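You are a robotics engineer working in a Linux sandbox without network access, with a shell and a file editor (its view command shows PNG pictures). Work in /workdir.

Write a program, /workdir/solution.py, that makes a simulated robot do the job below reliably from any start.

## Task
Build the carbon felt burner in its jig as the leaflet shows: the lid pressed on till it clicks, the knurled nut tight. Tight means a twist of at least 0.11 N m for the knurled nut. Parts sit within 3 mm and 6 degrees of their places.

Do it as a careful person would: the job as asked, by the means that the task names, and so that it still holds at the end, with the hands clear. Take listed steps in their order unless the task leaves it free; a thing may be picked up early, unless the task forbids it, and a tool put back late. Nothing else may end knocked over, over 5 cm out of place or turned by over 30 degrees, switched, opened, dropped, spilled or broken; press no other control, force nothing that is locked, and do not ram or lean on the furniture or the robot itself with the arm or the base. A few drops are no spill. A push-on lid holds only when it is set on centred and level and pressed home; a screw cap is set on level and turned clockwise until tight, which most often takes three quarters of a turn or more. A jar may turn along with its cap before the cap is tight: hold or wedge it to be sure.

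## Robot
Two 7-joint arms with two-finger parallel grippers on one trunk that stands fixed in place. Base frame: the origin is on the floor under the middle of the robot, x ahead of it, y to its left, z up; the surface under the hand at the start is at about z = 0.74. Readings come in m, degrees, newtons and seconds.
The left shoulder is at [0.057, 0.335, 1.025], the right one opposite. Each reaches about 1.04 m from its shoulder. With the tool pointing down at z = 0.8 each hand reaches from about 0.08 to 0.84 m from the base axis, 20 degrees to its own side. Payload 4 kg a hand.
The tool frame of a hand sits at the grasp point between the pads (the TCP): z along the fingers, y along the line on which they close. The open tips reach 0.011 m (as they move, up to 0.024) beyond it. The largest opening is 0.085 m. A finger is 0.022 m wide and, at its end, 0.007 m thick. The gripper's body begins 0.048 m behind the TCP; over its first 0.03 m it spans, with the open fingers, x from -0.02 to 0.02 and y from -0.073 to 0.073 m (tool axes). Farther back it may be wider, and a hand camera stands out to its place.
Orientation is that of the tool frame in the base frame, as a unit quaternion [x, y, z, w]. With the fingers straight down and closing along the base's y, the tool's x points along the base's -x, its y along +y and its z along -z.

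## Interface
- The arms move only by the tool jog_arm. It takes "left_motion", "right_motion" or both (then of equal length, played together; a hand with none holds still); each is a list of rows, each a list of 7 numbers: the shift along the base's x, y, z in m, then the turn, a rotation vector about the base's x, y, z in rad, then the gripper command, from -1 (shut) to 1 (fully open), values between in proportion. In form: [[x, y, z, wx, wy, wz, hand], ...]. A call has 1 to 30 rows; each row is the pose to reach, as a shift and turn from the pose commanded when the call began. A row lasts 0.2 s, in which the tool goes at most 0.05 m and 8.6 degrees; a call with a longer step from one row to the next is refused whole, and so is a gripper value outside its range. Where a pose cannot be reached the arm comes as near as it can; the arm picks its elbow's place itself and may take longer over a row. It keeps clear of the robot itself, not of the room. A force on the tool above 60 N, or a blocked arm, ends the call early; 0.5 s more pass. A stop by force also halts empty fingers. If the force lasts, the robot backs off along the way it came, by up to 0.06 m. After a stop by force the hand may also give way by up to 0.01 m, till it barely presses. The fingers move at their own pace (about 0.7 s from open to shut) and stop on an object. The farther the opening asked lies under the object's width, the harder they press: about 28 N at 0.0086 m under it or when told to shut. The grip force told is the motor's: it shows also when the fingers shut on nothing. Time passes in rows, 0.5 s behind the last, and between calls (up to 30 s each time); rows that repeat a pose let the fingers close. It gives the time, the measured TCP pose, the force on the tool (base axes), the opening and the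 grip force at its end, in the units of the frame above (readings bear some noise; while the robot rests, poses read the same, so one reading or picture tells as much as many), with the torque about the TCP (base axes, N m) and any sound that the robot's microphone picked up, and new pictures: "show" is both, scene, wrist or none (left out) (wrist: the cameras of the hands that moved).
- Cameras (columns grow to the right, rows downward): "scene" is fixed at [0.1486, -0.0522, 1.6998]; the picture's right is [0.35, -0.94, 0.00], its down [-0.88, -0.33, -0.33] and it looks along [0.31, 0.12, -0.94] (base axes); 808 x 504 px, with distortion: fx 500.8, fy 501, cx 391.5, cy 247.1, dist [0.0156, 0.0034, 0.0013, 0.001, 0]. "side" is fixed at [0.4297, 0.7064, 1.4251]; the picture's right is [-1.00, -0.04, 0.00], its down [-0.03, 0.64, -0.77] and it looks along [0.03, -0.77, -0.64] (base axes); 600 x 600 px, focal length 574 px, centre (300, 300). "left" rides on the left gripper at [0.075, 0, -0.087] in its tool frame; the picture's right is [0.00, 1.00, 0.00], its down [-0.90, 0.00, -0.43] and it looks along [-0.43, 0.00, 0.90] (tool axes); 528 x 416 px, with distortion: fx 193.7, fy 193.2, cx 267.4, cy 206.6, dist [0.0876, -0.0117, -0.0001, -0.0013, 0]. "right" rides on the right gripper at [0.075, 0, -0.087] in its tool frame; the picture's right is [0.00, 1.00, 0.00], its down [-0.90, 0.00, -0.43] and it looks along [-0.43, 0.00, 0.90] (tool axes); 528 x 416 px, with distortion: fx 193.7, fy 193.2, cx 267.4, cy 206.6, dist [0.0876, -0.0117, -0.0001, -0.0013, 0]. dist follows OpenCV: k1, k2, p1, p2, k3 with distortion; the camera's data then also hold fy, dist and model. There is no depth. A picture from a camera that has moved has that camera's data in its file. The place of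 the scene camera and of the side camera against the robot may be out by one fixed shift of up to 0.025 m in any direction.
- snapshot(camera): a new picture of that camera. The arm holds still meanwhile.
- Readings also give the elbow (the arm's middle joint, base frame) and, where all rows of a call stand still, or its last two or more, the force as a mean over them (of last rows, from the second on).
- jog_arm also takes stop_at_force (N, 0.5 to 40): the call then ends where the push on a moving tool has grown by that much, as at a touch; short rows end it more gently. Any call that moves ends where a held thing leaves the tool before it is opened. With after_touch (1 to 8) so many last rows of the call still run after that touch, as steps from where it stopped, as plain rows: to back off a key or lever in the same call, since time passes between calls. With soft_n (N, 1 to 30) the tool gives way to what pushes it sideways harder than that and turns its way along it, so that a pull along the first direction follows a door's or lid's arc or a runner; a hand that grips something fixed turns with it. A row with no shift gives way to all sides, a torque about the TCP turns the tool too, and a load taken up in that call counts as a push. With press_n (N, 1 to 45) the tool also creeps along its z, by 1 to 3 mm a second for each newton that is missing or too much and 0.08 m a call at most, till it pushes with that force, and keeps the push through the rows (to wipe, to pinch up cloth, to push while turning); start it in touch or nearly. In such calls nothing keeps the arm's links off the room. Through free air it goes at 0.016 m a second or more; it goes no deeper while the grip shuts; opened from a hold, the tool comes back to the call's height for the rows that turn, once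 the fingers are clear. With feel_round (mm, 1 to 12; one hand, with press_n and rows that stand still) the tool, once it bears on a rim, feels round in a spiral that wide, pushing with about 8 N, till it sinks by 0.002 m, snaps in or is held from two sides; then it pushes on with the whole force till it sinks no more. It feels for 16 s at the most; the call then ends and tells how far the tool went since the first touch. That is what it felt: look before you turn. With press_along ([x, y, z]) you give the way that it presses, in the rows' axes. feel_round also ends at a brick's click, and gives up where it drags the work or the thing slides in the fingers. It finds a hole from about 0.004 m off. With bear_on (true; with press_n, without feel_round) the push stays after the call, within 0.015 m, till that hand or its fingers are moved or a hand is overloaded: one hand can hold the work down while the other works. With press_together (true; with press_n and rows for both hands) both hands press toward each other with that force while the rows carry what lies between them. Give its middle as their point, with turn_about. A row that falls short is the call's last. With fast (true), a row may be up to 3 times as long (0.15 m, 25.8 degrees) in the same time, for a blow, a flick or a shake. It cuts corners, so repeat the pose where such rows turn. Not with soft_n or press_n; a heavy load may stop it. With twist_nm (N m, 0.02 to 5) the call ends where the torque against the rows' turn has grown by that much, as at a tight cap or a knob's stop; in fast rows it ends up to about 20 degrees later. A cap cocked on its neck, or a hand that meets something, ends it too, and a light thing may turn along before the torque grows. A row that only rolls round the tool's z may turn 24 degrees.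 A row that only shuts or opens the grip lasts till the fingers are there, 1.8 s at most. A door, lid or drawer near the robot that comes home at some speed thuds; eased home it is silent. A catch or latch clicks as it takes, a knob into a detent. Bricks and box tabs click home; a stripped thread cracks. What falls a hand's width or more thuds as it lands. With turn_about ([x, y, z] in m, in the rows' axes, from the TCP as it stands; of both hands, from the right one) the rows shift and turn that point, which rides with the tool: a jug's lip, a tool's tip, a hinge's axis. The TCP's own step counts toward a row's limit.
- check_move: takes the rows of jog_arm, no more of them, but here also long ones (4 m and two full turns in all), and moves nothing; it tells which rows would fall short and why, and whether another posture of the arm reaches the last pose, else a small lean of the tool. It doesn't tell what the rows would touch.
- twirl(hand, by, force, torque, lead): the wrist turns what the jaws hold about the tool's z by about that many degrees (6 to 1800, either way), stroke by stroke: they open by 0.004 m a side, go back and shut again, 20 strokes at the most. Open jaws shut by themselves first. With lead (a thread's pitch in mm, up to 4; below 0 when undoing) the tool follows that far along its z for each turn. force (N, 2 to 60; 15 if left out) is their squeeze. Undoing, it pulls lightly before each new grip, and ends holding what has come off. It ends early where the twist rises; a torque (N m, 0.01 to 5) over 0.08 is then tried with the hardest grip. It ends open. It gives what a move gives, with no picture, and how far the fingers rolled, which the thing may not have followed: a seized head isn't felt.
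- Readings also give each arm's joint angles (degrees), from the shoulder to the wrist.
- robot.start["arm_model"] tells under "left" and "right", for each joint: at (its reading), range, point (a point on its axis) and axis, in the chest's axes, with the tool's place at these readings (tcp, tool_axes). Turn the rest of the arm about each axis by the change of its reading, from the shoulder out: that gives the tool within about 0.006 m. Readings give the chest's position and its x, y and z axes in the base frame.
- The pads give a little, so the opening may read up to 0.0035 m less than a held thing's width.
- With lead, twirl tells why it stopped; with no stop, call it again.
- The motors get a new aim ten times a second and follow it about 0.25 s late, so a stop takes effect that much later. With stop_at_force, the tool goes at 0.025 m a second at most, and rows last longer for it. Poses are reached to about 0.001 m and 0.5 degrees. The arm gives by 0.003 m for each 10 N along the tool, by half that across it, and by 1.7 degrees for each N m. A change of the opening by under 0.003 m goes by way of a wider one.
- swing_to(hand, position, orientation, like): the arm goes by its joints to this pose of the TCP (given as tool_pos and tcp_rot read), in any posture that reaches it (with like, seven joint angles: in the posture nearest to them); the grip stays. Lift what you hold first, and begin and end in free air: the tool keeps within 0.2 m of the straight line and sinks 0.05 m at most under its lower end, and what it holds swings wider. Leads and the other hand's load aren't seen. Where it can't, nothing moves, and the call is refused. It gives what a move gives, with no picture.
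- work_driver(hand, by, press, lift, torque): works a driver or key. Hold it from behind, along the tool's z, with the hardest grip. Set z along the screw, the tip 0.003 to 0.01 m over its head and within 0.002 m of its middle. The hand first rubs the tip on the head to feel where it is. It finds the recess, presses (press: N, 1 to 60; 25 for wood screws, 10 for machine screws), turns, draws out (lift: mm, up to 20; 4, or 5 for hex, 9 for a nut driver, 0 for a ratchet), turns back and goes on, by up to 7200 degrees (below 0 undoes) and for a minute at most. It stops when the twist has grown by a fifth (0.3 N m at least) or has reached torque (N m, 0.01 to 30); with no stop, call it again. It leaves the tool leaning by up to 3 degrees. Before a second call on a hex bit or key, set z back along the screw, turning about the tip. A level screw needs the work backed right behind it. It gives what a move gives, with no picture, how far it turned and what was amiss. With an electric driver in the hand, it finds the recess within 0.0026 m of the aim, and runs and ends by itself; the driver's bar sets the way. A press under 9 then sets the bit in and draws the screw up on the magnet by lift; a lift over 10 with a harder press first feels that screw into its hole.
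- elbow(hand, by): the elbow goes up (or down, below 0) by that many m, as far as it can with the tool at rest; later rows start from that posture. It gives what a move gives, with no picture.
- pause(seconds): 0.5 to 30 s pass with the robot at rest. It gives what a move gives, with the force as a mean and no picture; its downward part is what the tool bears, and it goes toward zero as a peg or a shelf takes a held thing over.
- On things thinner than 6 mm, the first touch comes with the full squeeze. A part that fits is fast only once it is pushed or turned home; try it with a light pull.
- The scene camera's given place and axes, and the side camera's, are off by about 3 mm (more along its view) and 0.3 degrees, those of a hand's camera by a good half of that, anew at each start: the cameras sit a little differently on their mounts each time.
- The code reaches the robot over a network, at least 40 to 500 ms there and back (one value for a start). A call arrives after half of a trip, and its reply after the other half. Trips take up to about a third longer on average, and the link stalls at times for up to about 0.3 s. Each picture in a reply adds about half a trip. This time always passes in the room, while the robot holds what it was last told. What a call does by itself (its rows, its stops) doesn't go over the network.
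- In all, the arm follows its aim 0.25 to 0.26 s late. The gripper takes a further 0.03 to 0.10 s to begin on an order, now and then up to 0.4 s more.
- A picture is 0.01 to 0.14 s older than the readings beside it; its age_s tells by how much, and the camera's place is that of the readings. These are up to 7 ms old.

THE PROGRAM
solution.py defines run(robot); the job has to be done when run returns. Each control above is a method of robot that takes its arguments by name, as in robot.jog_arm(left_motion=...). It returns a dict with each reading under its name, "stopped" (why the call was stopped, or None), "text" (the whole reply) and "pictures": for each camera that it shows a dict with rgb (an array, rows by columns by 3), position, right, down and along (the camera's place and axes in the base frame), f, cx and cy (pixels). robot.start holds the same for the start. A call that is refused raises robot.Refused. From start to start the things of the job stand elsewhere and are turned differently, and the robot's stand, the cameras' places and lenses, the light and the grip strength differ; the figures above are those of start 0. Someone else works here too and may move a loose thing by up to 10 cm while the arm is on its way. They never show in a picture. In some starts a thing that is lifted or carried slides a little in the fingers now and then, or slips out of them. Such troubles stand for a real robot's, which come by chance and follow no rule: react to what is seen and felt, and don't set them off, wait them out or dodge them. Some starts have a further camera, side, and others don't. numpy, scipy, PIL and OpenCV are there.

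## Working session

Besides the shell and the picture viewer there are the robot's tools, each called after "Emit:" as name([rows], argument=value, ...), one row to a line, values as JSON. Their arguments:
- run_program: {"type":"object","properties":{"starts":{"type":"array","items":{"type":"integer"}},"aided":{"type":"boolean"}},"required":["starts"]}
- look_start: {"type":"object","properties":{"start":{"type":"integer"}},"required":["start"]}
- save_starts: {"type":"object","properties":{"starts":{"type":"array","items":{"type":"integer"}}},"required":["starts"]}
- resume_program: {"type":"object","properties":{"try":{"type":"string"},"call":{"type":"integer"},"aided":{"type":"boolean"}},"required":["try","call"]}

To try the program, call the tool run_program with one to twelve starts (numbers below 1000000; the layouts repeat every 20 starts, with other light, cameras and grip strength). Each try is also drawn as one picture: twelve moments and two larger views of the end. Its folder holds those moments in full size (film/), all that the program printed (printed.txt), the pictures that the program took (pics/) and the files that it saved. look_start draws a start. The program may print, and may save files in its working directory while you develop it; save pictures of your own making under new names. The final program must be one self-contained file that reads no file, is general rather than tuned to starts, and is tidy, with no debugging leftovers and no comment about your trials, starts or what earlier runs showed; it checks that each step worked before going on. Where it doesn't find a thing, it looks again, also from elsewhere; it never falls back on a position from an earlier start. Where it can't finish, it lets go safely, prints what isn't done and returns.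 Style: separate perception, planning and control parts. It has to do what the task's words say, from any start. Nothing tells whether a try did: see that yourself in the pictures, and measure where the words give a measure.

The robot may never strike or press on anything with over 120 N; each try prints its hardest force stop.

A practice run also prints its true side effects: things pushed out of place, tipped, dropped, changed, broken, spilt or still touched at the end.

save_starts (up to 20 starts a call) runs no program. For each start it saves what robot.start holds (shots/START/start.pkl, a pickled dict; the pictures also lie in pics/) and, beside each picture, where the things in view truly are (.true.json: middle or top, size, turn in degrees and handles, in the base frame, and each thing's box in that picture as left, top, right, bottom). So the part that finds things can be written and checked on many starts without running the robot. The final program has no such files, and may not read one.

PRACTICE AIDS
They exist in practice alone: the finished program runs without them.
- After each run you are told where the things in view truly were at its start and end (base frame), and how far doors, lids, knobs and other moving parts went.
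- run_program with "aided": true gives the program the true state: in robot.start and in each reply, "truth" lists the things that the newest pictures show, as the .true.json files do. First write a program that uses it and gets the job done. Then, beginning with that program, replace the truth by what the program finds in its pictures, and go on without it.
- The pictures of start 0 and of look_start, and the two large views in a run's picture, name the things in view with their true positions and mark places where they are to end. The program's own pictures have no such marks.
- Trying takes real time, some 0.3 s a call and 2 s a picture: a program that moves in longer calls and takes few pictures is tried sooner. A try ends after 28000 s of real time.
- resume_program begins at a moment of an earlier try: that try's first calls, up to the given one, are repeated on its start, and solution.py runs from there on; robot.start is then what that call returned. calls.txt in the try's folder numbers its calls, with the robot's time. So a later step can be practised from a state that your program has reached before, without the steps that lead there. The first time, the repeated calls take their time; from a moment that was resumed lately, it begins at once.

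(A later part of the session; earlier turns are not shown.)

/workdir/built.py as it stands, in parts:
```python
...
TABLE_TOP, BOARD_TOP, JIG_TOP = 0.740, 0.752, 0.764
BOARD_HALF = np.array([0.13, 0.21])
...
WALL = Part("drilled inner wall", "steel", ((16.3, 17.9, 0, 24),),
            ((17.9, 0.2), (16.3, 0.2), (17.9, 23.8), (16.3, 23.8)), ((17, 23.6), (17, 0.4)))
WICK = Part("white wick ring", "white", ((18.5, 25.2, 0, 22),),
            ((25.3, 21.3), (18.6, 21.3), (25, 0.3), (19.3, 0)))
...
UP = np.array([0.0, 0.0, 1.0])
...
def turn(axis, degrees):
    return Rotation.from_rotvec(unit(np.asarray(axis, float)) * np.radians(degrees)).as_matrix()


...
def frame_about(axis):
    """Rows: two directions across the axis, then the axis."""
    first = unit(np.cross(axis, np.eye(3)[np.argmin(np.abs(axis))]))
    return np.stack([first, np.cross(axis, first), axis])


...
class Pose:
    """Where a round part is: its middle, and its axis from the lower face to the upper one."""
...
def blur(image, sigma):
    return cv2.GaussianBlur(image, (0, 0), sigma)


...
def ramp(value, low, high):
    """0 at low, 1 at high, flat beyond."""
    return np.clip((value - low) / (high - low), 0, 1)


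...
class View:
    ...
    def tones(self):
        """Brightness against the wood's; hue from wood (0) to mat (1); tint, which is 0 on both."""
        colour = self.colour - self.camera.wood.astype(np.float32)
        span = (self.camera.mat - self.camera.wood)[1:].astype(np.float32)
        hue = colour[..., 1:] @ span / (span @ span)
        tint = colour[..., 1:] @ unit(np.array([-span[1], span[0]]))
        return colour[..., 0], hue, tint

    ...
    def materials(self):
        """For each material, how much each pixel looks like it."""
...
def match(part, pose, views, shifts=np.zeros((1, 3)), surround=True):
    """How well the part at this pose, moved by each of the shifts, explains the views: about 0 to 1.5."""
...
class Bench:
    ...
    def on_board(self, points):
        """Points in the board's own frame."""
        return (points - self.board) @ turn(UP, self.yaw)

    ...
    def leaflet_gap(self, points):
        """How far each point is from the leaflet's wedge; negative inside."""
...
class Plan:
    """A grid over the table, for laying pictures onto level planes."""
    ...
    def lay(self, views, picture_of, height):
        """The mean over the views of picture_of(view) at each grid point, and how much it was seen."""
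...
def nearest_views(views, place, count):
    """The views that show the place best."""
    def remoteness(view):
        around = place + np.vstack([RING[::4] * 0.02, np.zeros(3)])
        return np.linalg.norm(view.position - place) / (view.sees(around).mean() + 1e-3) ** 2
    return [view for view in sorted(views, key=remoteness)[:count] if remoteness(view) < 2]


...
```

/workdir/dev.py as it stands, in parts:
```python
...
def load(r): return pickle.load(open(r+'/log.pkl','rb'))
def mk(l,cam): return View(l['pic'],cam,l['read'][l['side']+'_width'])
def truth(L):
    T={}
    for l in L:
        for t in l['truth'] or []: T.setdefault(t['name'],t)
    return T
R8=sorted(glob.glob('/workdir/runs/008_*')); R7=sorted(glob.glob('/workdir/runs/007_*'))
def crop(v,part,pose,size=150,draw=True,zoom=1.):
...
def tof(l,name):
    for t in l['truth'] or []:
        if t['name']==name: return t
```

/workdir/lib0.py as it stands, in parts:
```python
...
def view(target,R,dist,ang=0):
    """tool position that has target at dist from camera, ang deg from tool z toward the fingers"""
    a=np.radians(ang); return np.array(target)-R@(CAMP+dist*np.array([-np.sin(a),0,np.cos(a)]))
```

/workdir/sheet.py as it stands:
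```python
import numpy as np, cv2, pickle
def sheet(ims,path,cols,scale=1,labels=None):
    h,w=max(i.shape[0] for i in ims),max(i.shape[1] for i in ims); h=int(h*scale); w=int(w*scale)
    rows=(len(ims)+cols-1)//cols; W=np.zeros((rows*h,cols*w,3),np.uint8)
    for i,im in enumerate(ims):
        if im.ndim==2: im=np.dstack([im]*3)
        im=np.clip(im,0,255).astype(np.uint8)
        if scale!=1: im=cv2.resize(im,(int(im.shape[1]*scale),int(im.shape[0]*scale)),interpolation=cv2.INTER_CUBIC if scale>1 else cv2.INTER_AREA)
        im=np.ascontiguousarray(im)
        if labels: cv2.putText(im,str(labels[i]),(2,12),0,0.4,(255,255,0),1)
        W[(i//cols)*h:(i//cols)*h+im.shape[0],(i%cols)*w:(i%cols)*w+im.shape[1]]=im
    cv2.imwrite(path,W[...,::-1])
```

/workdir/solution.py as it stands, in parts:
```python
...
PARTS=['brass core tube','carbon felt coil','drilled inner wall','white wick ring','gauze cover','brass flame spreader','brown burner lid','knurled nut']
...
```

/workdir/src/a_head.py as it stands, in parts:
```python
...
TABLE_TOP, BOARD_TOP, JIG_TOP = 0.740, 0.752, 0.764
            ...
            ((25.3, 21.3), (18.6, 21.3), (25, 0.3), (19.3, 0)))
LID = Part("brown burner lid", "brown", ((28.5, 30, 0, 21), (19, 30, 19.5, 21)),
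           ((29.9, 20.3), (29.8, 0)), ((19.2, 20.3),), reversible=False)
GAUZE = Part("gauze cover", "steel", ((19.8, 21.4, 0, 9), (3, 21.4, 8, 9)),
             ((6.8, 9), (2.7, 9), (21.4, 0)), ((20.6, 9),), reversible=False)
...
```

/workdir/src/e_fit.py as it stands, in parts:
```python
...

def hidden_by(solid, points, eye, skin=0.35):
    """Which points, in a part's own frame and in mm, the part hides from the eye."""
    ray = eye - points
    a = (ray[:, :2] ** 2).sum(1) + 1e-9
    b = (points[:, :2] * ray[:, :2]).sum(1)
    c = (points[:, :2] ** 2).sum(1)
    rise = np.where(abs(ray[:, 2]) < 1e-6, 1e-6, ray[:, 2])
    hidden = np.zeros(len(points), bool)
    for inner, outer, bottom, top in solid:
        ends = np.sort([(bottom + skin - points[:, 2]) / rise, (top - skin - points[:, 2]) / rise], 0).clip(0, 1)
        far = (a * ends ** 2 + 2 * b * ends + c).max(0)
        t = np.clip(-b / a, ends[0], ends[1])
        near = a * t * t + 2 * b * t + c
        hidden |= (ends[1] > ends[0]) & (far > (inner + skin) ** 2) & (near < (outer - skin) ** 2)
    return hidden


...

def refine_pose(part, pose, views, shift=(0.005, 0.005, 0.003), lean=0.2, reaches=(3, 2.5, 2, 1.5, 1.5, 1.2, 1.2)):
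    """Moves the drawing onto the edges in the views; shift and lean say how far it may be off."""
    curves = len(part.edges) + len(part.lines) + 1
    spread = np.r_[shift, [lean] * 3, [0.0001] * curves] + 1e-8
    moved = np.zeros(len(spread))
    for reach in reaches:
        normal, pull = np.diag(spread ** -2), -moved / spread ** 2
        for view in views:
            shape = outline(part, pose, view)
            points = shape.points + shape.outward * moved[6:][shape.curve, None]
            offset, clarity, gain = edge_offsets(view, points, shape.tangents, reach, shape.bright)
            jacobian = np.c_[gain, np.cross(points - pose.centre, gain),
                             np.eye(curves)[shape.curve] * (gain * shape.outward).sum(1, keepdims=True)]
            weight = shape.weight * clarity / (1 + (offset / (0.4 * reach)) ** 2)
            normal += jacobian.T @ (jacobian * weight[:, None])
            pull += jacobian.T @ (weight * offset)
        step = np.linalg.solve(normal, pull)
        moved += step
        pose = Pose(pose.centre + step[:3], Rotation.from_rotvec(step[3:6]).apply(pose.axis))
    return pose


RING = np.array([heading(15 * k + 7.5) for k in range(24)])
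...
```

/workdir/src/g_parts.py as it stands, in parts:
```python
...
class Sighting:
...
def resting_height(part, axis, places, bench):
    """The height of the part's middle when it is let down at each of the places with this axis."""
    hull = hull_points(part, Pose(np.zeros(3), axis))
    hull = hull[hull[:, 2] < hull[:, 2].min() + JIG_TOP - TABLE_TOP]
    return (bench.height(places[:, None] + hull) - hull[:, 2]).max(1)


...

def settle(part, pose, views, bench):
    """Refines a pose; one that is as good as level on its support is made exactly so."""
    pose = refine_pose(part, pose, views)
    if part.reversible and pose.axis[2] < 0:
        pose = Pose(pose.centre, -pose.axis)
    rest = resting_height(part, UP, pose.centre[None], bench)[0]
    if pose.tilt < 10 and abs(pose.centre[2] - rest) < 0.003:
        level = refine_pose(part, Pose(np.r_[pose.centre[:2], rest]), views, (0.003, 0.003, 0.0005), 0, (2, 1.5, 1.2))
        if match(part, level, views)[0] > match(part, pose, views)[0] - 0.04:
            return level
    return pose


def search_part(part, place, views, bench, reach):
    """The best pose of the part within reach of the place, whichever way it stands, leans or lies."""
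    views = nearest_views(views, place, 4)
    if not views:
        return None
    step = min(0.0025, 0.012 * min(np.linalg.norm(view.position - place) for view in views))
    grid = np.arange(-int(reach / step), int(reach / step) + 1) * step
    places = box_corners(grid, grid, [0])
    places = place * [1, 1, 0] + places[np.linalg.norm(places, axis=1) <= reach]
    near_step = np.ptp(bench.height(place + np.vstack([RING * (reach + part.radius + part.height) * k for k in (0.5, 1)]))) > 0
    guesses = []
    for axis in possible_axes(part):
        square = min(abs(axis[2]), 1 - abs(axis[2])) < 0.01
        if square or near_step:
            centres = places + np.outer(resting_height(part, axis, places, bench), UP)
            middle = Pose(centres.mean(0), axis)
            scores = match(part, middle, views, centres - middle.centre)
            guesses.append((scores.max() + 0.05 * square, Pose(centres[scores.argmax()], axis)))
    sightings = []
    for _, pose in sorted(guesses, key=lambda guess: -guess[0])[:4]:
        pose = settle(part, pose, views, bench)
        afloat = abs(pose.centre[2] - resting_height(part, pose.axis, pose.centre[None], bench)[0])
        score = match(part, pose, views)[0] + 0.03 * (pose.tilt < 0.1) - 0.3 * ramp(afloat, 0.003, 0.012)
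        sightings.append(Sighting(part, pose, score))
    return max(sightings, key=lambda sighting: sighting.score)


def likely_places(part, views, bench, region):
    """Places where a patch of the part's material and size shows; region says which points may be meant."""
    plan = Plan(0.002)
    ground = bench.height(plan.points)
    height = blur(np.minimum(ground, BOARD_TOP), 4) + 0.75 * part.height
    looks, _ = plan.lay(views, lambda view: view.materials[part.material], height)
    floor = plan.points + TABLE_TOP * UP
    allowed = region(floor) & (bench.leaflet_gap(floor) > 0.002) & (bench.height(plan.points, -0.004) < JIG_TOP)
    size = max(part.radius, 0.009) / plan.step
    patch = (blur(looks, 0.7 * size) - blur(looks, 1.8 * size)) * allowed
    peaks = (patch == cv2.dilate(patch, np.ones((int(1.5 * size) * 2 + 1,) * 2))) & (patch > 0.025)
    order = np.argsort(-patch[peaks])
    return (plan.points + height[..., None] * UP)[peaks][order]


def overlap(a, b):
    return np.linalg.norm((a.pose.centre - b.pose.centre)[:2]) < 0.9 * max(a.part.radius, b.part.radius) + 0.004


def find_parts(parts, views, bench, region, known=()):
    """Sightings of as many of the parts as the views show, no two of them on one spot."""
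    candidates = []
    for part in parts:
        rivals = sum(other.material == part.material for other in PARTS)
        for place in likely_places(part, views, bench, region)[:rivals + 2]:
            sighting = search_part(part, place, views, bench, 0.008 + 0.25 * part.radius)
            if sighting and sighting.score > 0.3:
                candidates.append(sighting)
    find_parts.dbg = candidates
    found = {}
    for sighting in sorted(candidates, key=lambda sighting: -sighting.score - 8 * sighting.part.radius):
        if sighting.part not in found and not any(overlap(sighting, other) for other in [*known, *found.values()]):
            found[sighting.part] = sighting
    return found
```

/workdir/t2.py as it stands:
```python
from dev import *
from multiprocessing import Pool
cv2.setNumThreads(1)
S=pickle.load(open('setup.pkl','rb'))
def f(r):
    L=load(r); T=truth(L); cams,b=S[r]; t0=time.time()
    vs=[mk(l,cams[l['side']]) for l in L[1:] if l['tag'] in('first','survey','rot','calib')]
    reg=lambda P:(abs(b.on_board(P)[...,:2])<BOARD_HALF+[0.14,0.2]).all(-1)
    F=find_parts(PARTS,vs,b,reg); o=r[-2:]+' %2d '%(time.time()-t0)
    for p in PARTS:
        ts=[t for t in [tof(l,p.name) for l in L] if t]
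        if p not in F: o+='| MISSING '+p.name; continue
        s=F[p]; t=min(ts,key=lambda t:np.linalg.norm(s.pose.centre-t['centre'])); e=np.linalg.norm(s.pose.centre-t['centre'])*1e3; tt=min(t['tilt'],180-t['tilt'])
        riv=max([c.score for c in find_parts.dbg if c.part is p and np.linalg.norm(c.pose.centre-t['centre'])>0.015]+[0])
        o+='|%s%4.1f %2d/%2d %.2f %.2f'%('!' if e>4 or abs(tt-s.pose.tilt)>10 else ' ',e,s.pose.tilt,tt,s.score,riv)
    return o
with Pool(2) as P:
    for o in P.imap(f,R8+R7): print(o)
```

View /workdir/v/a.png

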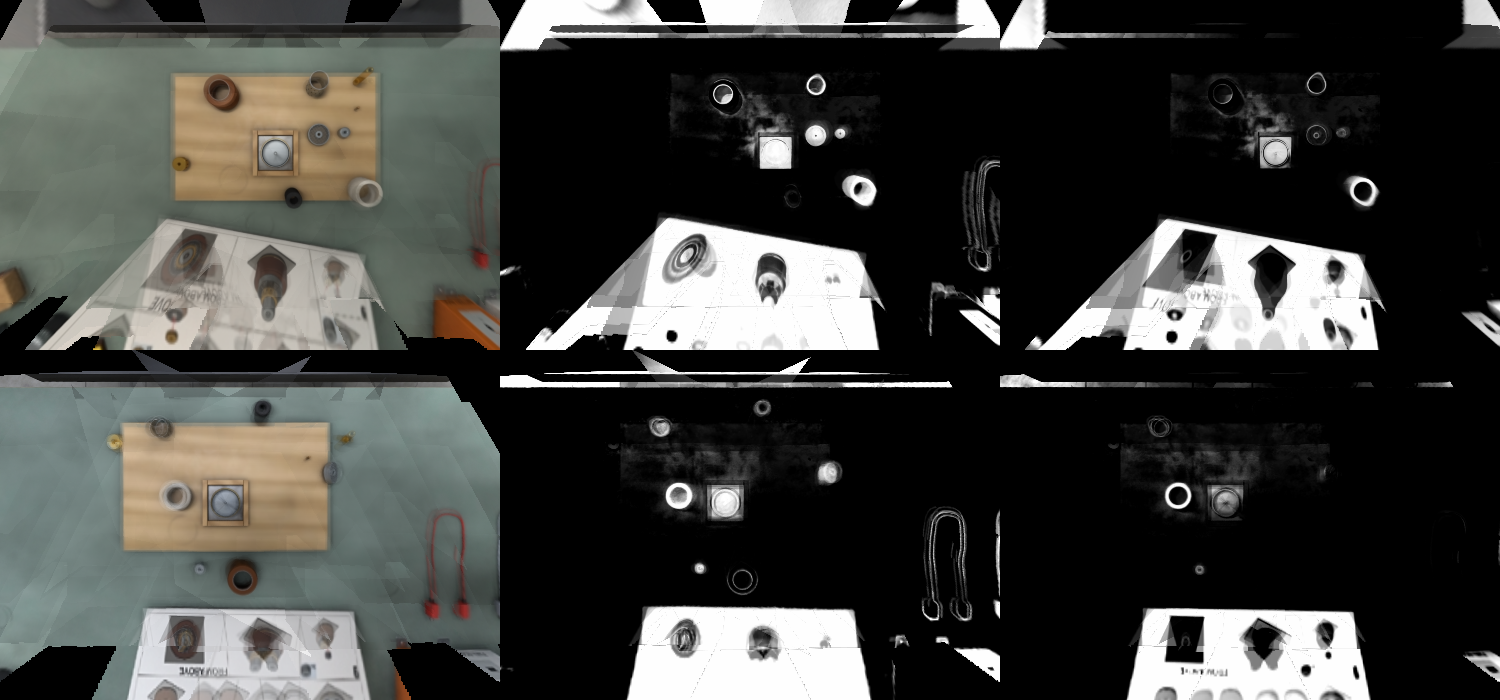

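```bash
cd /workdir && python3 - <<'EOF'
s=open('/workdir/src/g_parts.py').read()
i=s.index('def likely_places')
s=s[:i]+'''def likely_places(part, views, bench, region):
    """Places where a lone patch of the part's material and size shows; region says which points may be meant."""
    plan = Plan(0.002)
    height = blur(np.minimum(bench.height(plan.points), BOARD_TOP), 4) + 0.75 * part.height
    looks, _ = plan.lay(views, lambda view: view.materials[part.material], height)
    floor = plan.points + TABLE_TOP * UP
    loose = (bench.leaflet_gap(floor) > 0.002) & (bench.height(plan.points, -0.006) < JIG_TOP)
    size = max(part.radius, part.height / 3) + 0.002
    reach = np.arange(-int(size / plan.step) - 8, int(size / plan.step) + 9) * plan.step
    distance = np.hypot(reach[:, None], reach)
    disc, ring = distance < size, abs(distance - size - 0.011) < 0.004
    patch = cv2.filter2D((looks * loose).astype(np.float32), -1, disc / disc.sum() - 1.5 * ring / ring.sum())
    patch = blur(patch, 1.5) * loose * region(floor)
    peaks = (patch == cv2.dilate(patch, (distance < size + 0.008).astype(np.uint8))) & (patch > 0.07)
    return (plan.points + height[..., None] * UP)[peaks][np.argsort(-patch[peaks])]


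def overlap(part, place, other):
    return np.linalg.norm((place - other.pose.centre)[:2]) < 0.9 * max(part.radius, other.part.radius) + 0.004


def find_parts(parts, views, bench, region, known=()):
    """Sightings of as many of the parts as the views show, no two of them on one spot."""
    candidates = []
    for part in sorted(parts, key=lambda part: (part.material == "steel", -part.radius)):
        taken = [*known, *(other for other in candidates if other.part.material != "steel" == part.material
                           and other.score > 1.0)]
        places = [place for place in likely_places(part, views, bench, region)
                  if not any(overlap(part, place, other) for other in taken)]
        for place in places[:1 + sum(other.material == part.material for other in PARTS)]:
            sighting = search_part(part, place, views, bench, 0.007 + 0.2 * max(part.radius, part.height))
            if sighting and sighting.score > 0.5:
                candidates.append(sighting)
    find_parts.dbg = candidates
    found = {}
    for sighting in sorted(candidates, key=lambda sighting: -sighting.score - 8 * sighting.part.radius):
        if sighting.part not in found and not any(
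                overlap(sighting.part, sighting.pose.centre, other) for other in [*known, *found.values()]):
            found[sighting.part] = sighting
    return found
'''
s=s.replace("score = match(part, pose, views)[0] + 0.03 * (pose.tilt < 0.1) - 0.3 * ramp(afloat, 0.003, 0.012)","score = match(part, pose, views)[0] + 0.03 * (pose.tilt < 0.1) - 0.1 * (pose.tilt > 100)\n        score -= 0.3 * ramp(afloat, 0.002, 0.01)")
s=s.replace("guesses.append((scores.max() + 0.05 * square,","guesses.append((scores.max() + 0.05 * square - 0.1 * (axis[2] < -0.1),")
open('/workdir/src/g_parts.py','w').write(s)
s=open('t2.py').read()
s=s.replace("    return o\n","""    o+='\\n      '; out=[]
    for p in PARTS:
        ls=[l for l in L if l['tag']=='look '+p.name]; ts=[tof(l,p.name) for l in ls]
        if len(ls)<2 or None in ts or ts[0]['centre']!=ts[1]['centre']: o+='|'+' '*20; continue
        t=ts[0]; vs=[mk(l,cams[l['side']]) for l in ls]; tt=min(t['tilt'],180-t['tilt'])
        s=search_part(p,np.array(t['centre'])+[.003,-.003,.002],vs,b,0.010)
        if s is None: o+='|'+' '*20; continue
        e=np.linalg.norm(s.pose.centre-t['centre'])*1e3
        riv=max([search_part(q,np.array(t['centre']),vs,b,0.010).score for q in PARTS if q is not p and q.material==p.material]+[0])
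        bad=e>2 or abs(tt-s.pose.tilt)>5
        if bad: out+=[(crop(v,p,s.pose,zoom=1.2),r[-2:]+' %d/%d'%(s.pose.tilt,tt)) for v in vs]
        o+='|%s%4.1f %2d/%2d %.2f %.2f'%('!' if bad else ' ',e,s.pose.tilt,tt,s.score,riv)
    return o,out
""").replace("for o in P.imap(f,R8+R7): print(o)","A=[]\n    for o,out in P.imap(f,R8+R7): print(o); A+=out\nif A: sheet([a for a,_ in A],'v/a.png',10,1,[l for _,l in A])")
open('t2.py','w').write(s)
EOF
OMP_NUM_THREADS=1 OPENBLAS_NUM_THREADS=1 python3 t2.py
```

```text
41 28 |  1.6  0/ 0 1.32 1.07|  0.7  0/ 0 1.25 0.72|  0.1  0/ 0 0.93 0.76|  0.6 21/22 1.28 0.00|  0.7  0/ 0 1.48 0.00|  0.8 24/26 0.92 0.56|  0.5  0/ 0 1.40 1.12|! 4.3 59/90 0.97 0.56
      |  0.6  0/ 0 1.36 0.69|  0.3  0/ 0 1.35 0.00|  0.3  0/ 0 1.03 0.62|  0.7 21/22 1.35 0.00|  0.1  0/ 0 1.46 0.00|  0.8 26/26 0.96 0.84|  0.7  0/ 0 1.38 0.98|! 3.2 69/90 0.92 0.53
43 28 |  1.0  0/ 0 1.20 1.07|  0.4  0/ 0 1.37 1.11|  0.4  0/ 0 0.94 1.18|  0.7  0/ 0 1.23 0.00|  0.7  0/ 0 1.48 0.00|  0.3  0/ 0 1.37 0.64|  1.0  0/ 0 1.37 0.81|  1.0  0/ 0 1.25 0.67
      |  0.5  0/ 0 1.35 0.67|  0.9  0/ 0 1.36 0.00|  0.3  0/ 0 1.09 0.69|  0.9  0/ 0 1.42 0.00|  0.3  0/ 0 1.44 0.00|  0.1  0/ 0 1.29 0.93|  0.7  0/ 0 1.41 0.91|  0.3  0/ 0 1.30 0.43
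45 24 |  0.4  0/ 0 1.37 0.63|  0.4  0/ 0 1.42 0.80|  1.1 24/25 0.81 0.85|  0.3  0/ 0 1.39 0.00|  0.7  0/ 0 1.41 0.00|  0.5  0/ 0 1.11 0.59|  0.7  0/ 0 0.90 1.02|  0.7  0/ 0 1.14 0.68
      |  0.7  0/ 0 1.36 0.66|  0.5  0/ 0 1.42 0.00|  0.8 25/25 0.95 0.64|  0.7  0/ 0 1.44 0.00|  0.4  0/ 0 1.44 0.00|  0.3  0/ 0 1.19 0.76|  0.8  0/ 0 1.45 0.92|  0.3  0/ 0 1.26 0.43
46 23 |  1.0  0/ 0 1.14 1.08|  0.4  0/ 0 1.35 0.00|  0.3  0/ 0 1.12 0.92|  0.7  0/ 0 1.26 0.00|  0.3  0/ 0 1.35 0.00|  0.4  0/ 0 1.12 0.68|  0.9  0/ 0 1.36 0.64|! 5.1 21/ 0 0.90 0.51
      |  1.0  0/ 0 1.40 0.67|  0.6  0/ 0 1.40 0.00|  0.3  0/ 0 1.10 0.54|  0.9  0/ 0 1.41 0.00|  0.2  0/ 0 1.44 0.00|  0.6  0/ 0 1.24 0.77|  0.9  0/ 0 1.44 0.90|  0.9  0/ 0 1.32 0.52
47 23 |  0.6  0/ 0 1.36 0.74|  1.0  0/ 0 1.36 0.65|  0.3  0/ 0 0.78 0.99|  0.4  0/ 0 1.24 0.00|  1.1  0/ 0 1.34 0.00|  0.3  0/ 0 1.19 0.50|  0.4  0/ 0 1.24 1.02|  0.5  0/ 0 1.18 0.00
      |  0.9  0/ 0 1.34 0.57|  0.8  0/ 0 1.37 0.00|  0.4  0/ 0 0.99 0.61|  0.6  0/ 0 1.40 0.00|  0.9  0/ 0 1.41 0.00|  0.4  0/ 0 1.23 0.79|  0.6  0/ 0 1.46 1.03|  0.5  0/ 0 1.30 0.39
48 21 |  0.8  0/ 0 1.25 0.75|  0.4  0/ 0 1.44 1.08|  0.1  0/ 0 0.94 0.83|  0.5  0/ 0 1.31 0.00|  0.8  0/ 0 1.40 0.00|  0.5  0/ 0 1.14 0.51|  1.1  0/ 0 1.22 0.71|  0.5  0/ 0 1.20 0.00
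      |  0.8  0/ 0 1.36 0.66|  0.5  0/ 0 1.41 0.00|  0.3  0/ 0 1.07 0.66|  0.7  0/ 0 1.43 0.00|  0.3  0/ 0 1.45 0.00|  0.4  0/ 0 1.21 0.73|  1.1  0/ 0 1.41 0.90|  0.9  0/ 0 1.28 0.40
49 20 |! 5.5 62/90 1.29 1.07|  0.5  0/ 0 1.43 0.90|!340.3 66/ 0 0.55 0.90| MISSING white wick ring|  0.3  0/ 0 1.39 0.00|  0.7  0/ 0 1.14 0.79|  0.6  0/ 0 1.41 1.17|  0.7  0/ 0 1.17 0.81
      |! 4.2 69/90 1.03 0.93|  0.5  0/ 0 1.41 0.00|  0.2  0/ 0 1.04 0.62|  1.0  0/ 0 1.41 0.00|  0.1  0/ 0 1.45 0.00|  0.6  0/ 0 1.26 0.78|  0.6  0/ 0 1.39 0.90|  0.5  0/ 0 1.29 0.40
52 19 |  0.7  0/ 0 1.33 1.03|  0.5  0/ 0 1.42 0.98|! 8.5 78/24 0.94 1.15|  0.4  0/ 0 1.20 0.63|  0.6  0/ 0 1.28 0.00|  0.4  0/ 0 1.31 0.79|! 1.7 13/ 0 1.29 0.99|  0.5  0/ 0 1.21 0.65
      |  0.6  0/ 0 1.35 0.64|  0.5  0/ 0 1.39 0.00|  0.6 24/24 0.93 0.75|  0.7  0/ 0 1.43 0.00|  0.1  0/ 0 1.43 0.00|  0.2  0/ 0 1.27 0.96|  0.7  0/ 0 1.39 0.87|  0.7  0/ 0 1.29 0.41
54 20 |  0.7  0/ 0 1.33 1.06|  0.5  0/ 0 1.36 0.77|!399.8 84/ 0 0.57 0.76|  0.3  0/ 0 1.35 0.00|!19.8  0/ 0 0.68 0.68|  0.4 33/33 0.98 0.61|  0.8  0/ 0 1.42 0.97|  0.7  0/ 0 1.20 0.55
      |  0.6  0/ 0 1.37 0.68|  0.5  0/ 0 1.41 0.00|  0.4  0/ 0 1.04 0.74|  0.6  0/ 0 1.43 0.00|  0.8  0/ 0 1.39 0.00|  0.3 32/33 1.34 0.98|  0.5  0/ 0 1.40 1.00|  0.6  0/ 0 1.29 0.37
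55 21 |  0.4  0/ 0 1.37 0.99|  0.7  0/ 0 1.38 0.99|!189.1 88/ 0 0.60 0.94| MISSING white wick ring|  0.5  0/ 0 1.41 0.00|  0.5  0/ 0 1.18 0.90|  1.1  0/ 0 1.39 0.97|  0.3  0/ 0 1.20 0.75
      |  0.7  0/ 0 1.35 0.61|  0.5  0/ 0 1.37 0.00|  0.5  0/ 0 1.02 0.47|  1.0  0/ 0 1.42 0.00|  0.5  0/ 0 1.47 0.00|  0.5  0/ 0 1.18 0.73|  1.2  0/ 0 1.42 0.94|  0.6  0/ 0 1.29 0.45
56 17 |  0.7  0/ 0 1.16 1.09|  0.6  0/ 0 1.33 0.95|!66.1 89/ 0 0.73 0.81|  0.5  0/ 0 1.35 0.00|  0.5  0/ 0 1.42 0.00|  0.8 24/25 1.07 0.56|  4.0  1/ 0 1.29 0.90|  0.4  0/ 0 1.18 0.71
      |  1.0  0/ 0 1.35 0.63|  0.5  0/ 0 1.38 0.00|  0.3  0/ 0 1.03 0.69|  0.4  0/ 0 1.45 0.00|  0.5  0/ 0 1.45 0.00|  0.9 24/25 1.33 1.01|  1.1  0/ 0 1.40 0.95|  0.7  0/ 0 1.26 0.38
57 19 |  0.6  0/ 0 1.16 1.11|  0.6  0/ 0 1.41 1.02|  0.2 26/26 0.99 1.18|  0.4  0/ 0 1.40 0.00|  0.9  0/ 0 1.46 0.00|  0.3  0/ 0 1.28 0.68|  3.8  0/ 0 1.29 0.83|  0.8  0/ 0 1.12 0.72
      |  0.9  0/ 0 1.35 0.66|  0.6  0/ 0 1.37 0.00|  0.5 27/26 1.03 0.63|  0.5  0/ 0 1.44 0.00|  0.3  0/ 0 1.44 0.00|  0.4  0/ 0 1.34 0.93|  0.6  0/ 0 1.40 0.93|  0.4  0/ 0 1.33 0.50
20 16 |  0.9  0/ 0 1.37 0.88|  1.2  0/ 0 1.37 0.00|  0.8  0/ 0 1.08 0.89|  1.2 18/18 1.32 0.59|  1.6 12/15 1.28 0.00|  1.2  0/ 0 1.24 0.61|  2.7 28/30 1.19 0.84|! 2.8 64/46 0.90 0.80
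      |  0.6  0/ 0 1.38 0.64|  0.7  0/ 0 1.41 0.00|  0.4  0/ 0 1.12 0.60|  0.6 18/18 1.41 0.00|  1.4 18/15 1.35 0.00|  1.4  0/ 0 1.29 0.86|  0.4 31/30 1.27 0.91|! 2.9 16/46 0.97 0.48
21 20 |  0.7  0/ 0 1.31 0.99|  0.6  0/ 0 1.32 0.60|!382.9 89/ 0 0.60 0.75|  0.3 21/22 1.17 0.00|  1.0  0/ 0 1.44 0.00|  2.6 27/26 0.90 0.54|  0.6  0/ 0 1.41 0.85|! 6.9 48/90 0.86 0.55
      |  0.5  0/ 0 1.36 0.66|  1.5  0/ 0 1.39 0.00|! 2.5  0/ 0 1.07 0.61|! 2.8 22/22 1.37 0.00|  0.3  0/ 0 1.45 0.00|! 2.4 25/26 0.86 0.72|  0.4  0/ 0 1.40 0.97|  0.3 89/90 0.87 0.69
22 20 |  0.4  0/ 0 1.07 0.92|  1.0  0/ 0 1.42 0.69|  1.8 23/24 0.87 0.90|  1.9 29/24 1.28 0.54|  0.7  0/ 0 1.40 0.00|  1.3  0/ 0 1.08 0.59|  0.6  0/ 0 1.42 0.86|  1.1  0/ 0 1.18 0.81
      |  0.6  0/ 0 1.39 0.58|  1.3  0/ 0 1.43 0.00|! 4.4 17/24 0.96 0.67|  1.1 24/24 1.40 0.00|  0.9  0/ 0 1.46 0.00|  1.5  0/ 0 1.20 0.92|  0.9  0/ 0 1.39 0.86|! 3.1 25/ 0 1.23 0.52
24 23 |  0.6  0/ 0 1.38 0.00|  1.2  0/ 0 1.39 0.00|!411.9 87/ 0 0.77 0.97|  1.9 15/16 1.37 0.00|  1.4 12/15 1.16 0.00|  1.2  0/ 0 1.10 0.65|  0.7  0/ 0 0.84 0.75|  0.7  0/ 0 0.95 0.72
      |  0.3  0/ 0 1.32 0.65|  1.1  0/ 0 1.39 0.00|  0.7  0/ 0 1.01 0.67|  1.6 15/16 1.42 0.00|  1.7 13/15 1.35 0.00|  1.2  0/ 0 1.25 0.94|  0.5  0/ 0 1.39 0.90|  0.7  0/ 0 1.25 0.39
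29 24 |! 5.7 54/90 1.06 0.91|  0.2  0/ 0 1.43 0.55|!159.5 89/ 0 1.10 1.10|  0.6  0/ 0 1.31 0.91|  0.8  0/ 0 1.38 0.00|  0.6  0/ 0 1.13 0.76|  0.6  0/ 0 1.39 0.94|  0.4  0/ 0 1.21 0.90
      |! 3.8 71/90 1.02 0.92|  0.2  0/ 0 1.41 0.00|  0.3  0/ 0 1.07 0.63|  0.5  0/ 0 1.41 0.00|  0.9  0/ 0 1.44 0.00|  0.6  0/ 0 1.24 0.74|  0.6  0/ 0 1.41 0.94|  0.6  0/ 0 1.30 0.44
30 20 |  0.2  0/ 0 1.10 0.93|  0.5  0/ 0 1.45 0.00|  0.7  0/ 0 1.08 0.80|  0.3  0/ 0 1.36 0.68|  0.5 14/17 1.36 0.00|  1.1  0/ 0 1.29 0.55|  0.8  0/ 0 1.39 0.55|  1.0  0/ 0 0.95 0.59
      |  0.1  0/ 0 1.33 0.71|  0.4  0/ 0 1.42 0.00|  0.3  0/ 0 1.04 0.59|  0.3  0/ 0 1.43 0.00|  0.4 15/17 1.34 0.00|  0.5  0/ 0 1.32 0.82|  0.5  0/ 0 1.43 1.00|  0.4  0/ 0 1.27 0.37
31 16 |  0.7  0/ 0 1.26 0.89|  1.3  0/ 0 1.34 0.00|!353.7 30/ 0 0.74 0.90|  1.0  0/ 0 1.33 0.78|  1.1  0/ 0 1.38 0.00|!645.6 91/32 0.98 0.98|  1.5  0/ 0 1.20 0.59|  1.3  0/ 0 1.13 0.82
      |  0.9  0/ 0 1.39 0.67|  1.1  0/ 0 1.37 0.00|  0.7  0/ 0 0.92 0.55|  0.9  0/ 0 1.43 0.00|  1.3  0/ 0 1.43 0.00|  1.9 31/32 0.86 0.79|  0.6  0/ 0 1.40 0.97|  0.6  0/ 0 1.29 0.45
33 18 |  1.4  0/ 0 1.26 0.93|  1.2  0/ 0 1.35 0.54|!454.4 89/28 0.87 1.02|  2.0  0/ 0 1.36 0.00|  1.5  0/ 0 1.31 0.00|  1.2  0/ 0 1.06 0.78|  1.7  0/ 0 1.36 0.65|  1.5  0/ 0 1.24 0.57
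      |  1.1  0/ 0 1.31 0.60|  1.3  0/ 0 1.36 0.00|! 2.3 31/28 0.98 0.72|  1.9  0/ 0 1.42 0.00|  1.0  0/ 0 1.41 0.00|  1.5  0/ 0 1.27 0.95|  1.4  0/ 0 1.41 0.90|  1.4  0/ 0 1.23 0.45
```

View /workdir/v/a.png

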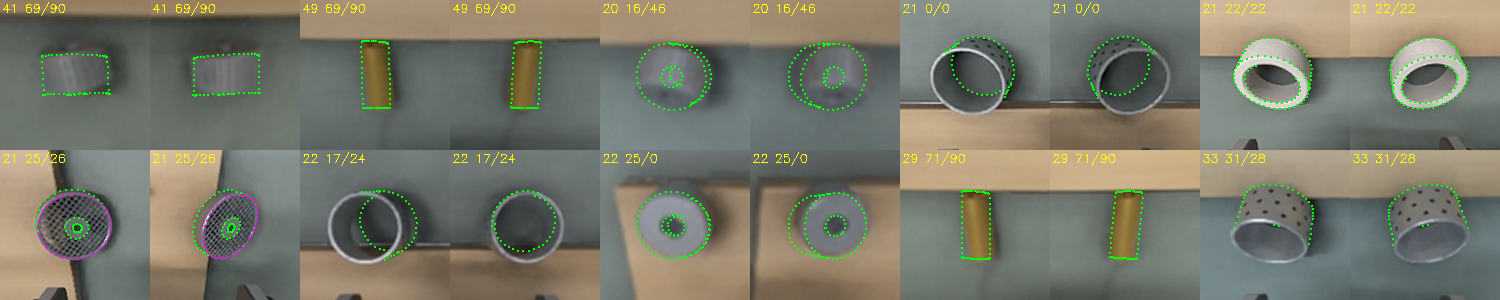

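```bash
cd /workdir && cat > t3.py <<'EOF'
from dev import *
S=pickle.load(open('setup.pkl','rb')); ims=[];lab=[]
for r in [r for r in R8+R7 if r[-2:] in('49','55','56','24','31','33')]:
    L=load(r); cams,b=S[r]; T=truth(L)
    vs=[mk(l,cams[l['side']]) for l in L[1:] if l['tag'] in('first','survey','rot','calib')]
    plan=Plan(0.002); g=b.height(plan.points); reg=lambda P:(abs(b.on_board(P)[...,:2])<BOARD_HALF+[0.14,0.2]).all(-1)
    p=WALL; h=blur(np.minimum(g,BOARD_TOP),4)+0.75*p.height
    im=np.dstack([plan.lay(vs,lambda v:v.materials[p.material],h)[0]*255]*3).astype(np.uint8)
    px=lambda c:(int((c[1]+.6)/.002),int((c[0]-.12)/.002))
    for p,col in((WALL,(255,0,0)),(WICK,(0,255,0))):
        for k,c in enumerate(likely_places(p,vs,b,reg)): cv2.putText(im,str(k),px(c),0,.5,col,1)
        cv2.circle(im,px(T[p.name]['centre']),22,col,1)
    ims.append(im[:350,50:550]); lab.append(r[-2:])
sheet(ims,'v/b.png',3,1,lab)
EOF
python3 t3.py
```

```text
(no output)
```

View /workdir/v/b.png

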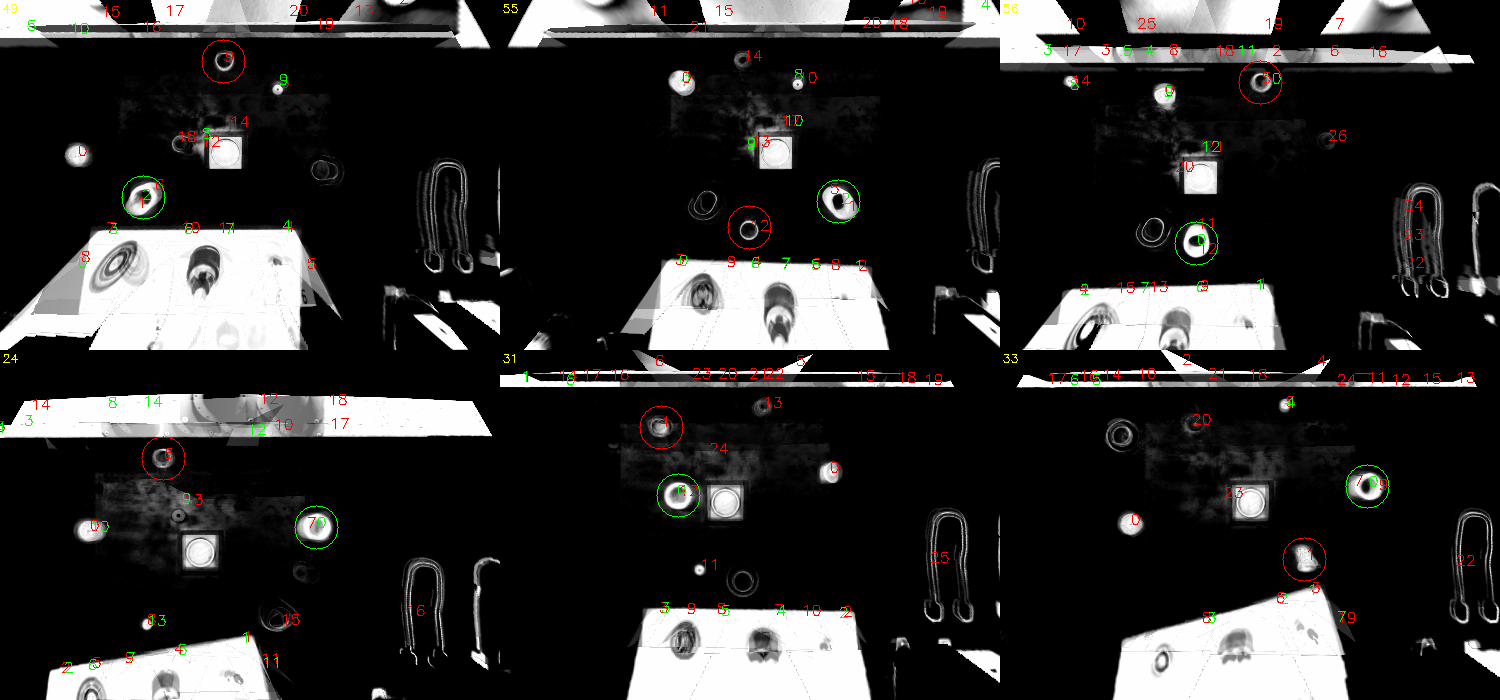

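```bash
cd /workdir && python3 - <<'EOF'
s=open('src/e_fit.py').read()
s=s.replace('def hidden_by(solid, points, eye, skin=0.35):','def hidden_by(solid, points, eye):')
s=s.replace("[(bottom + skin - points[:, 2]) / rise, (top - skin - points[:, 2]) / rise]","[(bottom + 0.9 - points[:, 2]) / rise, (top - 0.9 - points[:, 2]) / rise]")
s=s.replace("(far > (inner + skin) ** 2) & (near < (outer - skin) ** 2)","(far > (inner + 0.5) ** 2) & (near < (outer - 0.5) ** 2)")
s=s.replace("lean=0.2, reaches","lean=(0.2, 0.2, 0.2), reaches").replace("np.r_[shift, [lean] * 3,","np.r_[shift, lean,")
open('src/e_fit.py','w').write(s)
s=open('src/a_head.py').read()
s=s.replace("(19, 30, 19.5, 21)","(19, 30, 18.5, 21)").replace("(3, 21.4, 8, 9)","(3, 21.4, 6, 9)")
open('src/a_head.py','w').write(s)
s=open('src/g_parts.py').read()
i=s.index('def settle'); j=s.index('def search_part')
s=s[:i]+'''def rate(part, pose, views, bench):
    """A sighting whose score also counts whether the part could rest like that."""
    if part.reversible and pose.axis[2] < 0:
        pose = Pose(pose.centre, -pose.axis)
    nudged = [turn(direction, 7) @ pose.axis for direction in RING[::3] @ frame_about(pose.axis)]
    rest, *others = (resting_height(part, axis, pose.centre[None], bench)[0] for axis in [pose.axis] + nudged)
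    doubt = 0.3 * ramp(abs(pose.centre[2] - rest), 0.002, 0.01) + 0.15 * ramp(rest - min(others), 0.0002, 0.001)
    return Sighting(part, pose, match(part, pose, views)[0] - doubt - 0.1 * (pose.tilt > 100) + 0.04 * is_square(pose.axis))


def is_square(axis):
    """Whether a part with this axis stands or lies exactly level."""
    return min(abs(axis[2]), 1 - abs(axis[2])) < 1e-5


'''+s[j:]
i=s.index("        square = min("); j=s.index('def likely_places')
s=s[:i]+'''        if is_square(axis) or near_step:
            centres = places + np.outer(resting_height(part, axis, places, bench), UP)
            middle = Pose(centres.mean(0), axis)
            scores = match(part, middle, views, centres - middle.centre)
            guesses.append((scores.max() - 0.1 * (axis[2] < -0.1), Pose(centres[scores.argmax()], axis)))
    guesses = [pose for _, pose in sorted(guesses, key=lambda guess: -guess[0])]
    poses = [refine_pose(part, pose, views) for pose in guesses[:4]]
    squares = [pose for pose in guesses if is_square(pose.axis)][:2]
    if poses[0].tilt < 20:
        squares.append(Pose(np.r_[poses[0].centre[:2], resting_height(part, UP, poses[0].centre[None], bench)]))
    poses += [refine_pose(part, pose, views, (0.004, 0.004, 0.0005), (0, 0, 0.3)) for pose in squares]
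    return max((rate(part, pose, views, bench) for pose in poses), key=lambda sighting: sighting.score)


def open_ground(plan, views, bench):
    """Where on the grid a loose part could be told from its surroundings: not at large things or off the table."""
    strange, _ = plan.lay(views, lambda view: ramp(abs(view.tones[2]), 0.02, 0.055).astype(np.float32), BOARD_TOP)
    ground = (bench.leaflet_gap(plan.points + TABLE_TOP * UP) > 0.008) & (bench.height(plan.points, -0.004) < JIG_TOP)
    _, labels, stats, _ = cv2.connectedComponentsWithStats(((strange > 0.5) & ground).astype(np.uint8))
    large = (stats[:, 2:4].max(1) * plan.step > 0.14)[labels] & (labels > 0)
    return ground & (cv2.dilate(large.astype(np.uint8), np.ones((9, 9), np.uint8)) == 0)


def likely_places(part, plan, ground, views, bench):
    """Places where a lone patch of the part's material and size shows, the clearest first."""
    height = blur(np.minimum(bench.height(plan.points), BOARD_TOP), 4) + 0.75 * part.height
    looks, _ = plan.lay(views, lambda view: view.materials[part.material], height)
    size = max(part.radius, part.height / 3) + 0.002
    reach = np.arange(-int(size / plan.step) - 8, int(size / plan.step) + 9) * plan.step
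    distance = np.hypot(reach[:, None], reach)
    disc, ring = distance < size, abs(distance - size - 0.011) < 0.004
    patch = cv2.filter2D((looks * ground).astype(np.float32), -1, disc / disc.sum() - 1.5 * ring / ring.sum())
    patch = blur(patch, 1.5) * ground
    peaks = (patch == cv2.dilate(patch, (distance < size + 0.008).astype(np.uint8))) & (patch > 0.06)
    return (plan.points + height[..., None] * UP)[peaks][np.argsort(-patch[peaks])]


'''+s[s.index('def overlap'):]
s=s.replace('''    candidates = []
    for part in sorted''','''    plan = Plan(0.002)
    ground = open_ground(plan, views, bench)
    candidates = []
    for part in sorted''')
s=s.replace('''likely_places(part, views, bench, region)
                  if not any(''','''likely_places(part, plan, ground, views, bench)
                  if region(place) and not any(''')
open('src/g_parts.py','w').write(s)
EOF
cat > t2.py <<'EOF'
from dev import *
from multiprocessing import Pool
cv2.setNumThreads(1)
S=pickle.load(open('setup.pkl','rb'))
def f(r):
    L=load(r); T=truth(L); cams,b=S[r]; t0=time.time(); o=r[-2:]; out=[]; st=[]
    if 's' in sys.argv[1]:
      vs=[mk(l,cams[l['side']]) for l in L[1:] if l['tag'] in('first','survey','rot','calib')]
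      reg=lambda P:(abs(b.on_board(P)[...,:2])<BOARD_HALF+[0.14,0.2]).all(-1)
      F=find_parts(PARTS,vs,b,reg); o+=' %2ds '%(time.time()-t0)
      for p in PARTS:
        ts=[t for t in [tof(l,p.name) for l in L] if t]
        if p not in F: o+='| MISSING '+p.name; continue
        s=F[p]; t=min(ts,key=lambda t:np.linalg.norm(s.pose.centre-t['centre'])); e=np.linalg.norm(s.pose.centre-t['centre'])*1e3; tt=min(t['tilt'],180-t['tilt'])
        if e>4 or abs(tt-s.pose.tilt)>10: o+='|S %s %.1f %d/%d %.2f'%(p.name[-6:],e,s.pose.tilt,tt,s.score)
    if 'c' in sys.argv[1]:
      for p in PARTS:
        ls=[l for l in L if l['tag']=='look '+p.name]; ts=[tof(l,p.name) for l in ls]
        if len(ls)<2 or None in ts or ts[0]['centre']!=ts[1]['centre']: continue
        t=ts[0]; vs=[mk(l,cams[l['side']]) for l in ls]; tt=min(t['tilt'],180-t['tilt'])
        s=search_part(p,np.array(t['centre'])+[.003,-.003,.002],vs,b,0.010)
        if s is None: continue
        e=np.linalg.norm(s.pose.centre-t['centre'])*1e3; st.append((p.name,s.score,e))
        if e>2.5 or abs(tt-s.pose.tilt)>4:
            out+=[(crop(v,p,s.pose,zoom=1.2),r[-2:]+' %d/%d'%(s.pose.tilt,tt)) for v in vs]; o+='|C %s %.1f %d/%d %.2f'%(p.name[-6:],e,s.pose.tilt,tt,s.score)
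    return o,out,st
with Pool(2) as P:
    A=[];ST=[]
    for o,out,st in P.imap(f,R8+R7): print(o); A+=out; ST+=st
if A: sheet([a for a,_ in A],'v/a.png',10,1,[l for _,l in A])
if ST:
  for p in PARTS: print(p.name,np.sort([s for n,s,e in ST if n==p.name])[[0,1,2,9,-1]])
EOF
export OMP_NUM_THREADS=1 OPENBLAS_NUM_THREADS=1; python3 t2.py sc
```

```text
41 42s |S ed nut 4.3 60/90 1.06|C ed nut 3.0 70/90 0.92
43 38s 
45 47s 
46 46s 
47 44s 
48 41s 
49 39s |S e tube 1.0 62/90 0.99
52 36s 
54 34s | MISSING drilled inner wall|S er lid 28.7 90/0 0.57
55 35s 
56 30s 
57 30s 
20 35s |S ed nut 3.0 64/46 0.88|C ed nut 4.0 0/46 0.94
21 36s |S ed nut 7.0 48/90 0.86|C k ring 2.8 22/22 1.38
22 27s 
24 28s 
29 28s |S e tube 7.0 59/90 0.93
30 30s 
31 27s 
33 29s |C r wall 2.7 28/28 1.06
brass core tube [1.09 1.12 1.33 1.36 1.41]
carbon felt coil [1.36 1.37 1.37 1.4  1.45]
drilled inner wall [1.06 1.06 1.14 1.22 1.28]
white wick ring [1.34 1.38 1.39 1.42 1.45]
brown burner lid [1.34 1.37 1.38 1.45 1.48]
gauze cover [0.86 0.86 0.96 1.25 1.35]
brass flame spreader [1.27 1.39 1.4  1.41 1.46]
knurled nut [0.91 0.92 0.94 1.29 1.33]
```

```bash
cd /workdir
cat > t3.py <<'EOF'
from dev import *
S=pickle.load(open('setup.pkl','rb')); ims=[]
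for r in R8[:12]:
    L=load(r); cams,b=S[r]
    vs=[mk(l,cams[l['side']]) for l in L[1:] if l['tag'] in('survey','rot') and l['side']=='left']
    plan=Plan(0.0005,(b.board[0]-.13,b.board[0]),(b.board[1]+.10,b.board[1]+.22))
    vs=nearest_views(vs,b.board+[-.06,.17,.752],3)
    ims.append(np.dstack([plan.lay(vs,lambda v:v.rgb[...,k].astype(np.float32),0.753)[0] for k in range(3)]))
sheet(ims,'v/a.png',6)
a=cv2.imread('start0/pics/000_side.png'); print(a.shape)
EOF
python3 t3.py; ls runs/006_start18 runs/006_start18/film | head -30
```

```text
(600, 600, 3)
runs/006_start18:
calls.txt
film
film.png
log.pkl
pics
printed.txt
solution.py

runs/006_start18/film:
00_0s.png
01_18s.png
02_42s.png
03_61s.png
04_78s.png
05_96s.png
06_120s.png
07_141s.png
08_166s.png
09_198s.png
10_298s.png
11_430s.png
```

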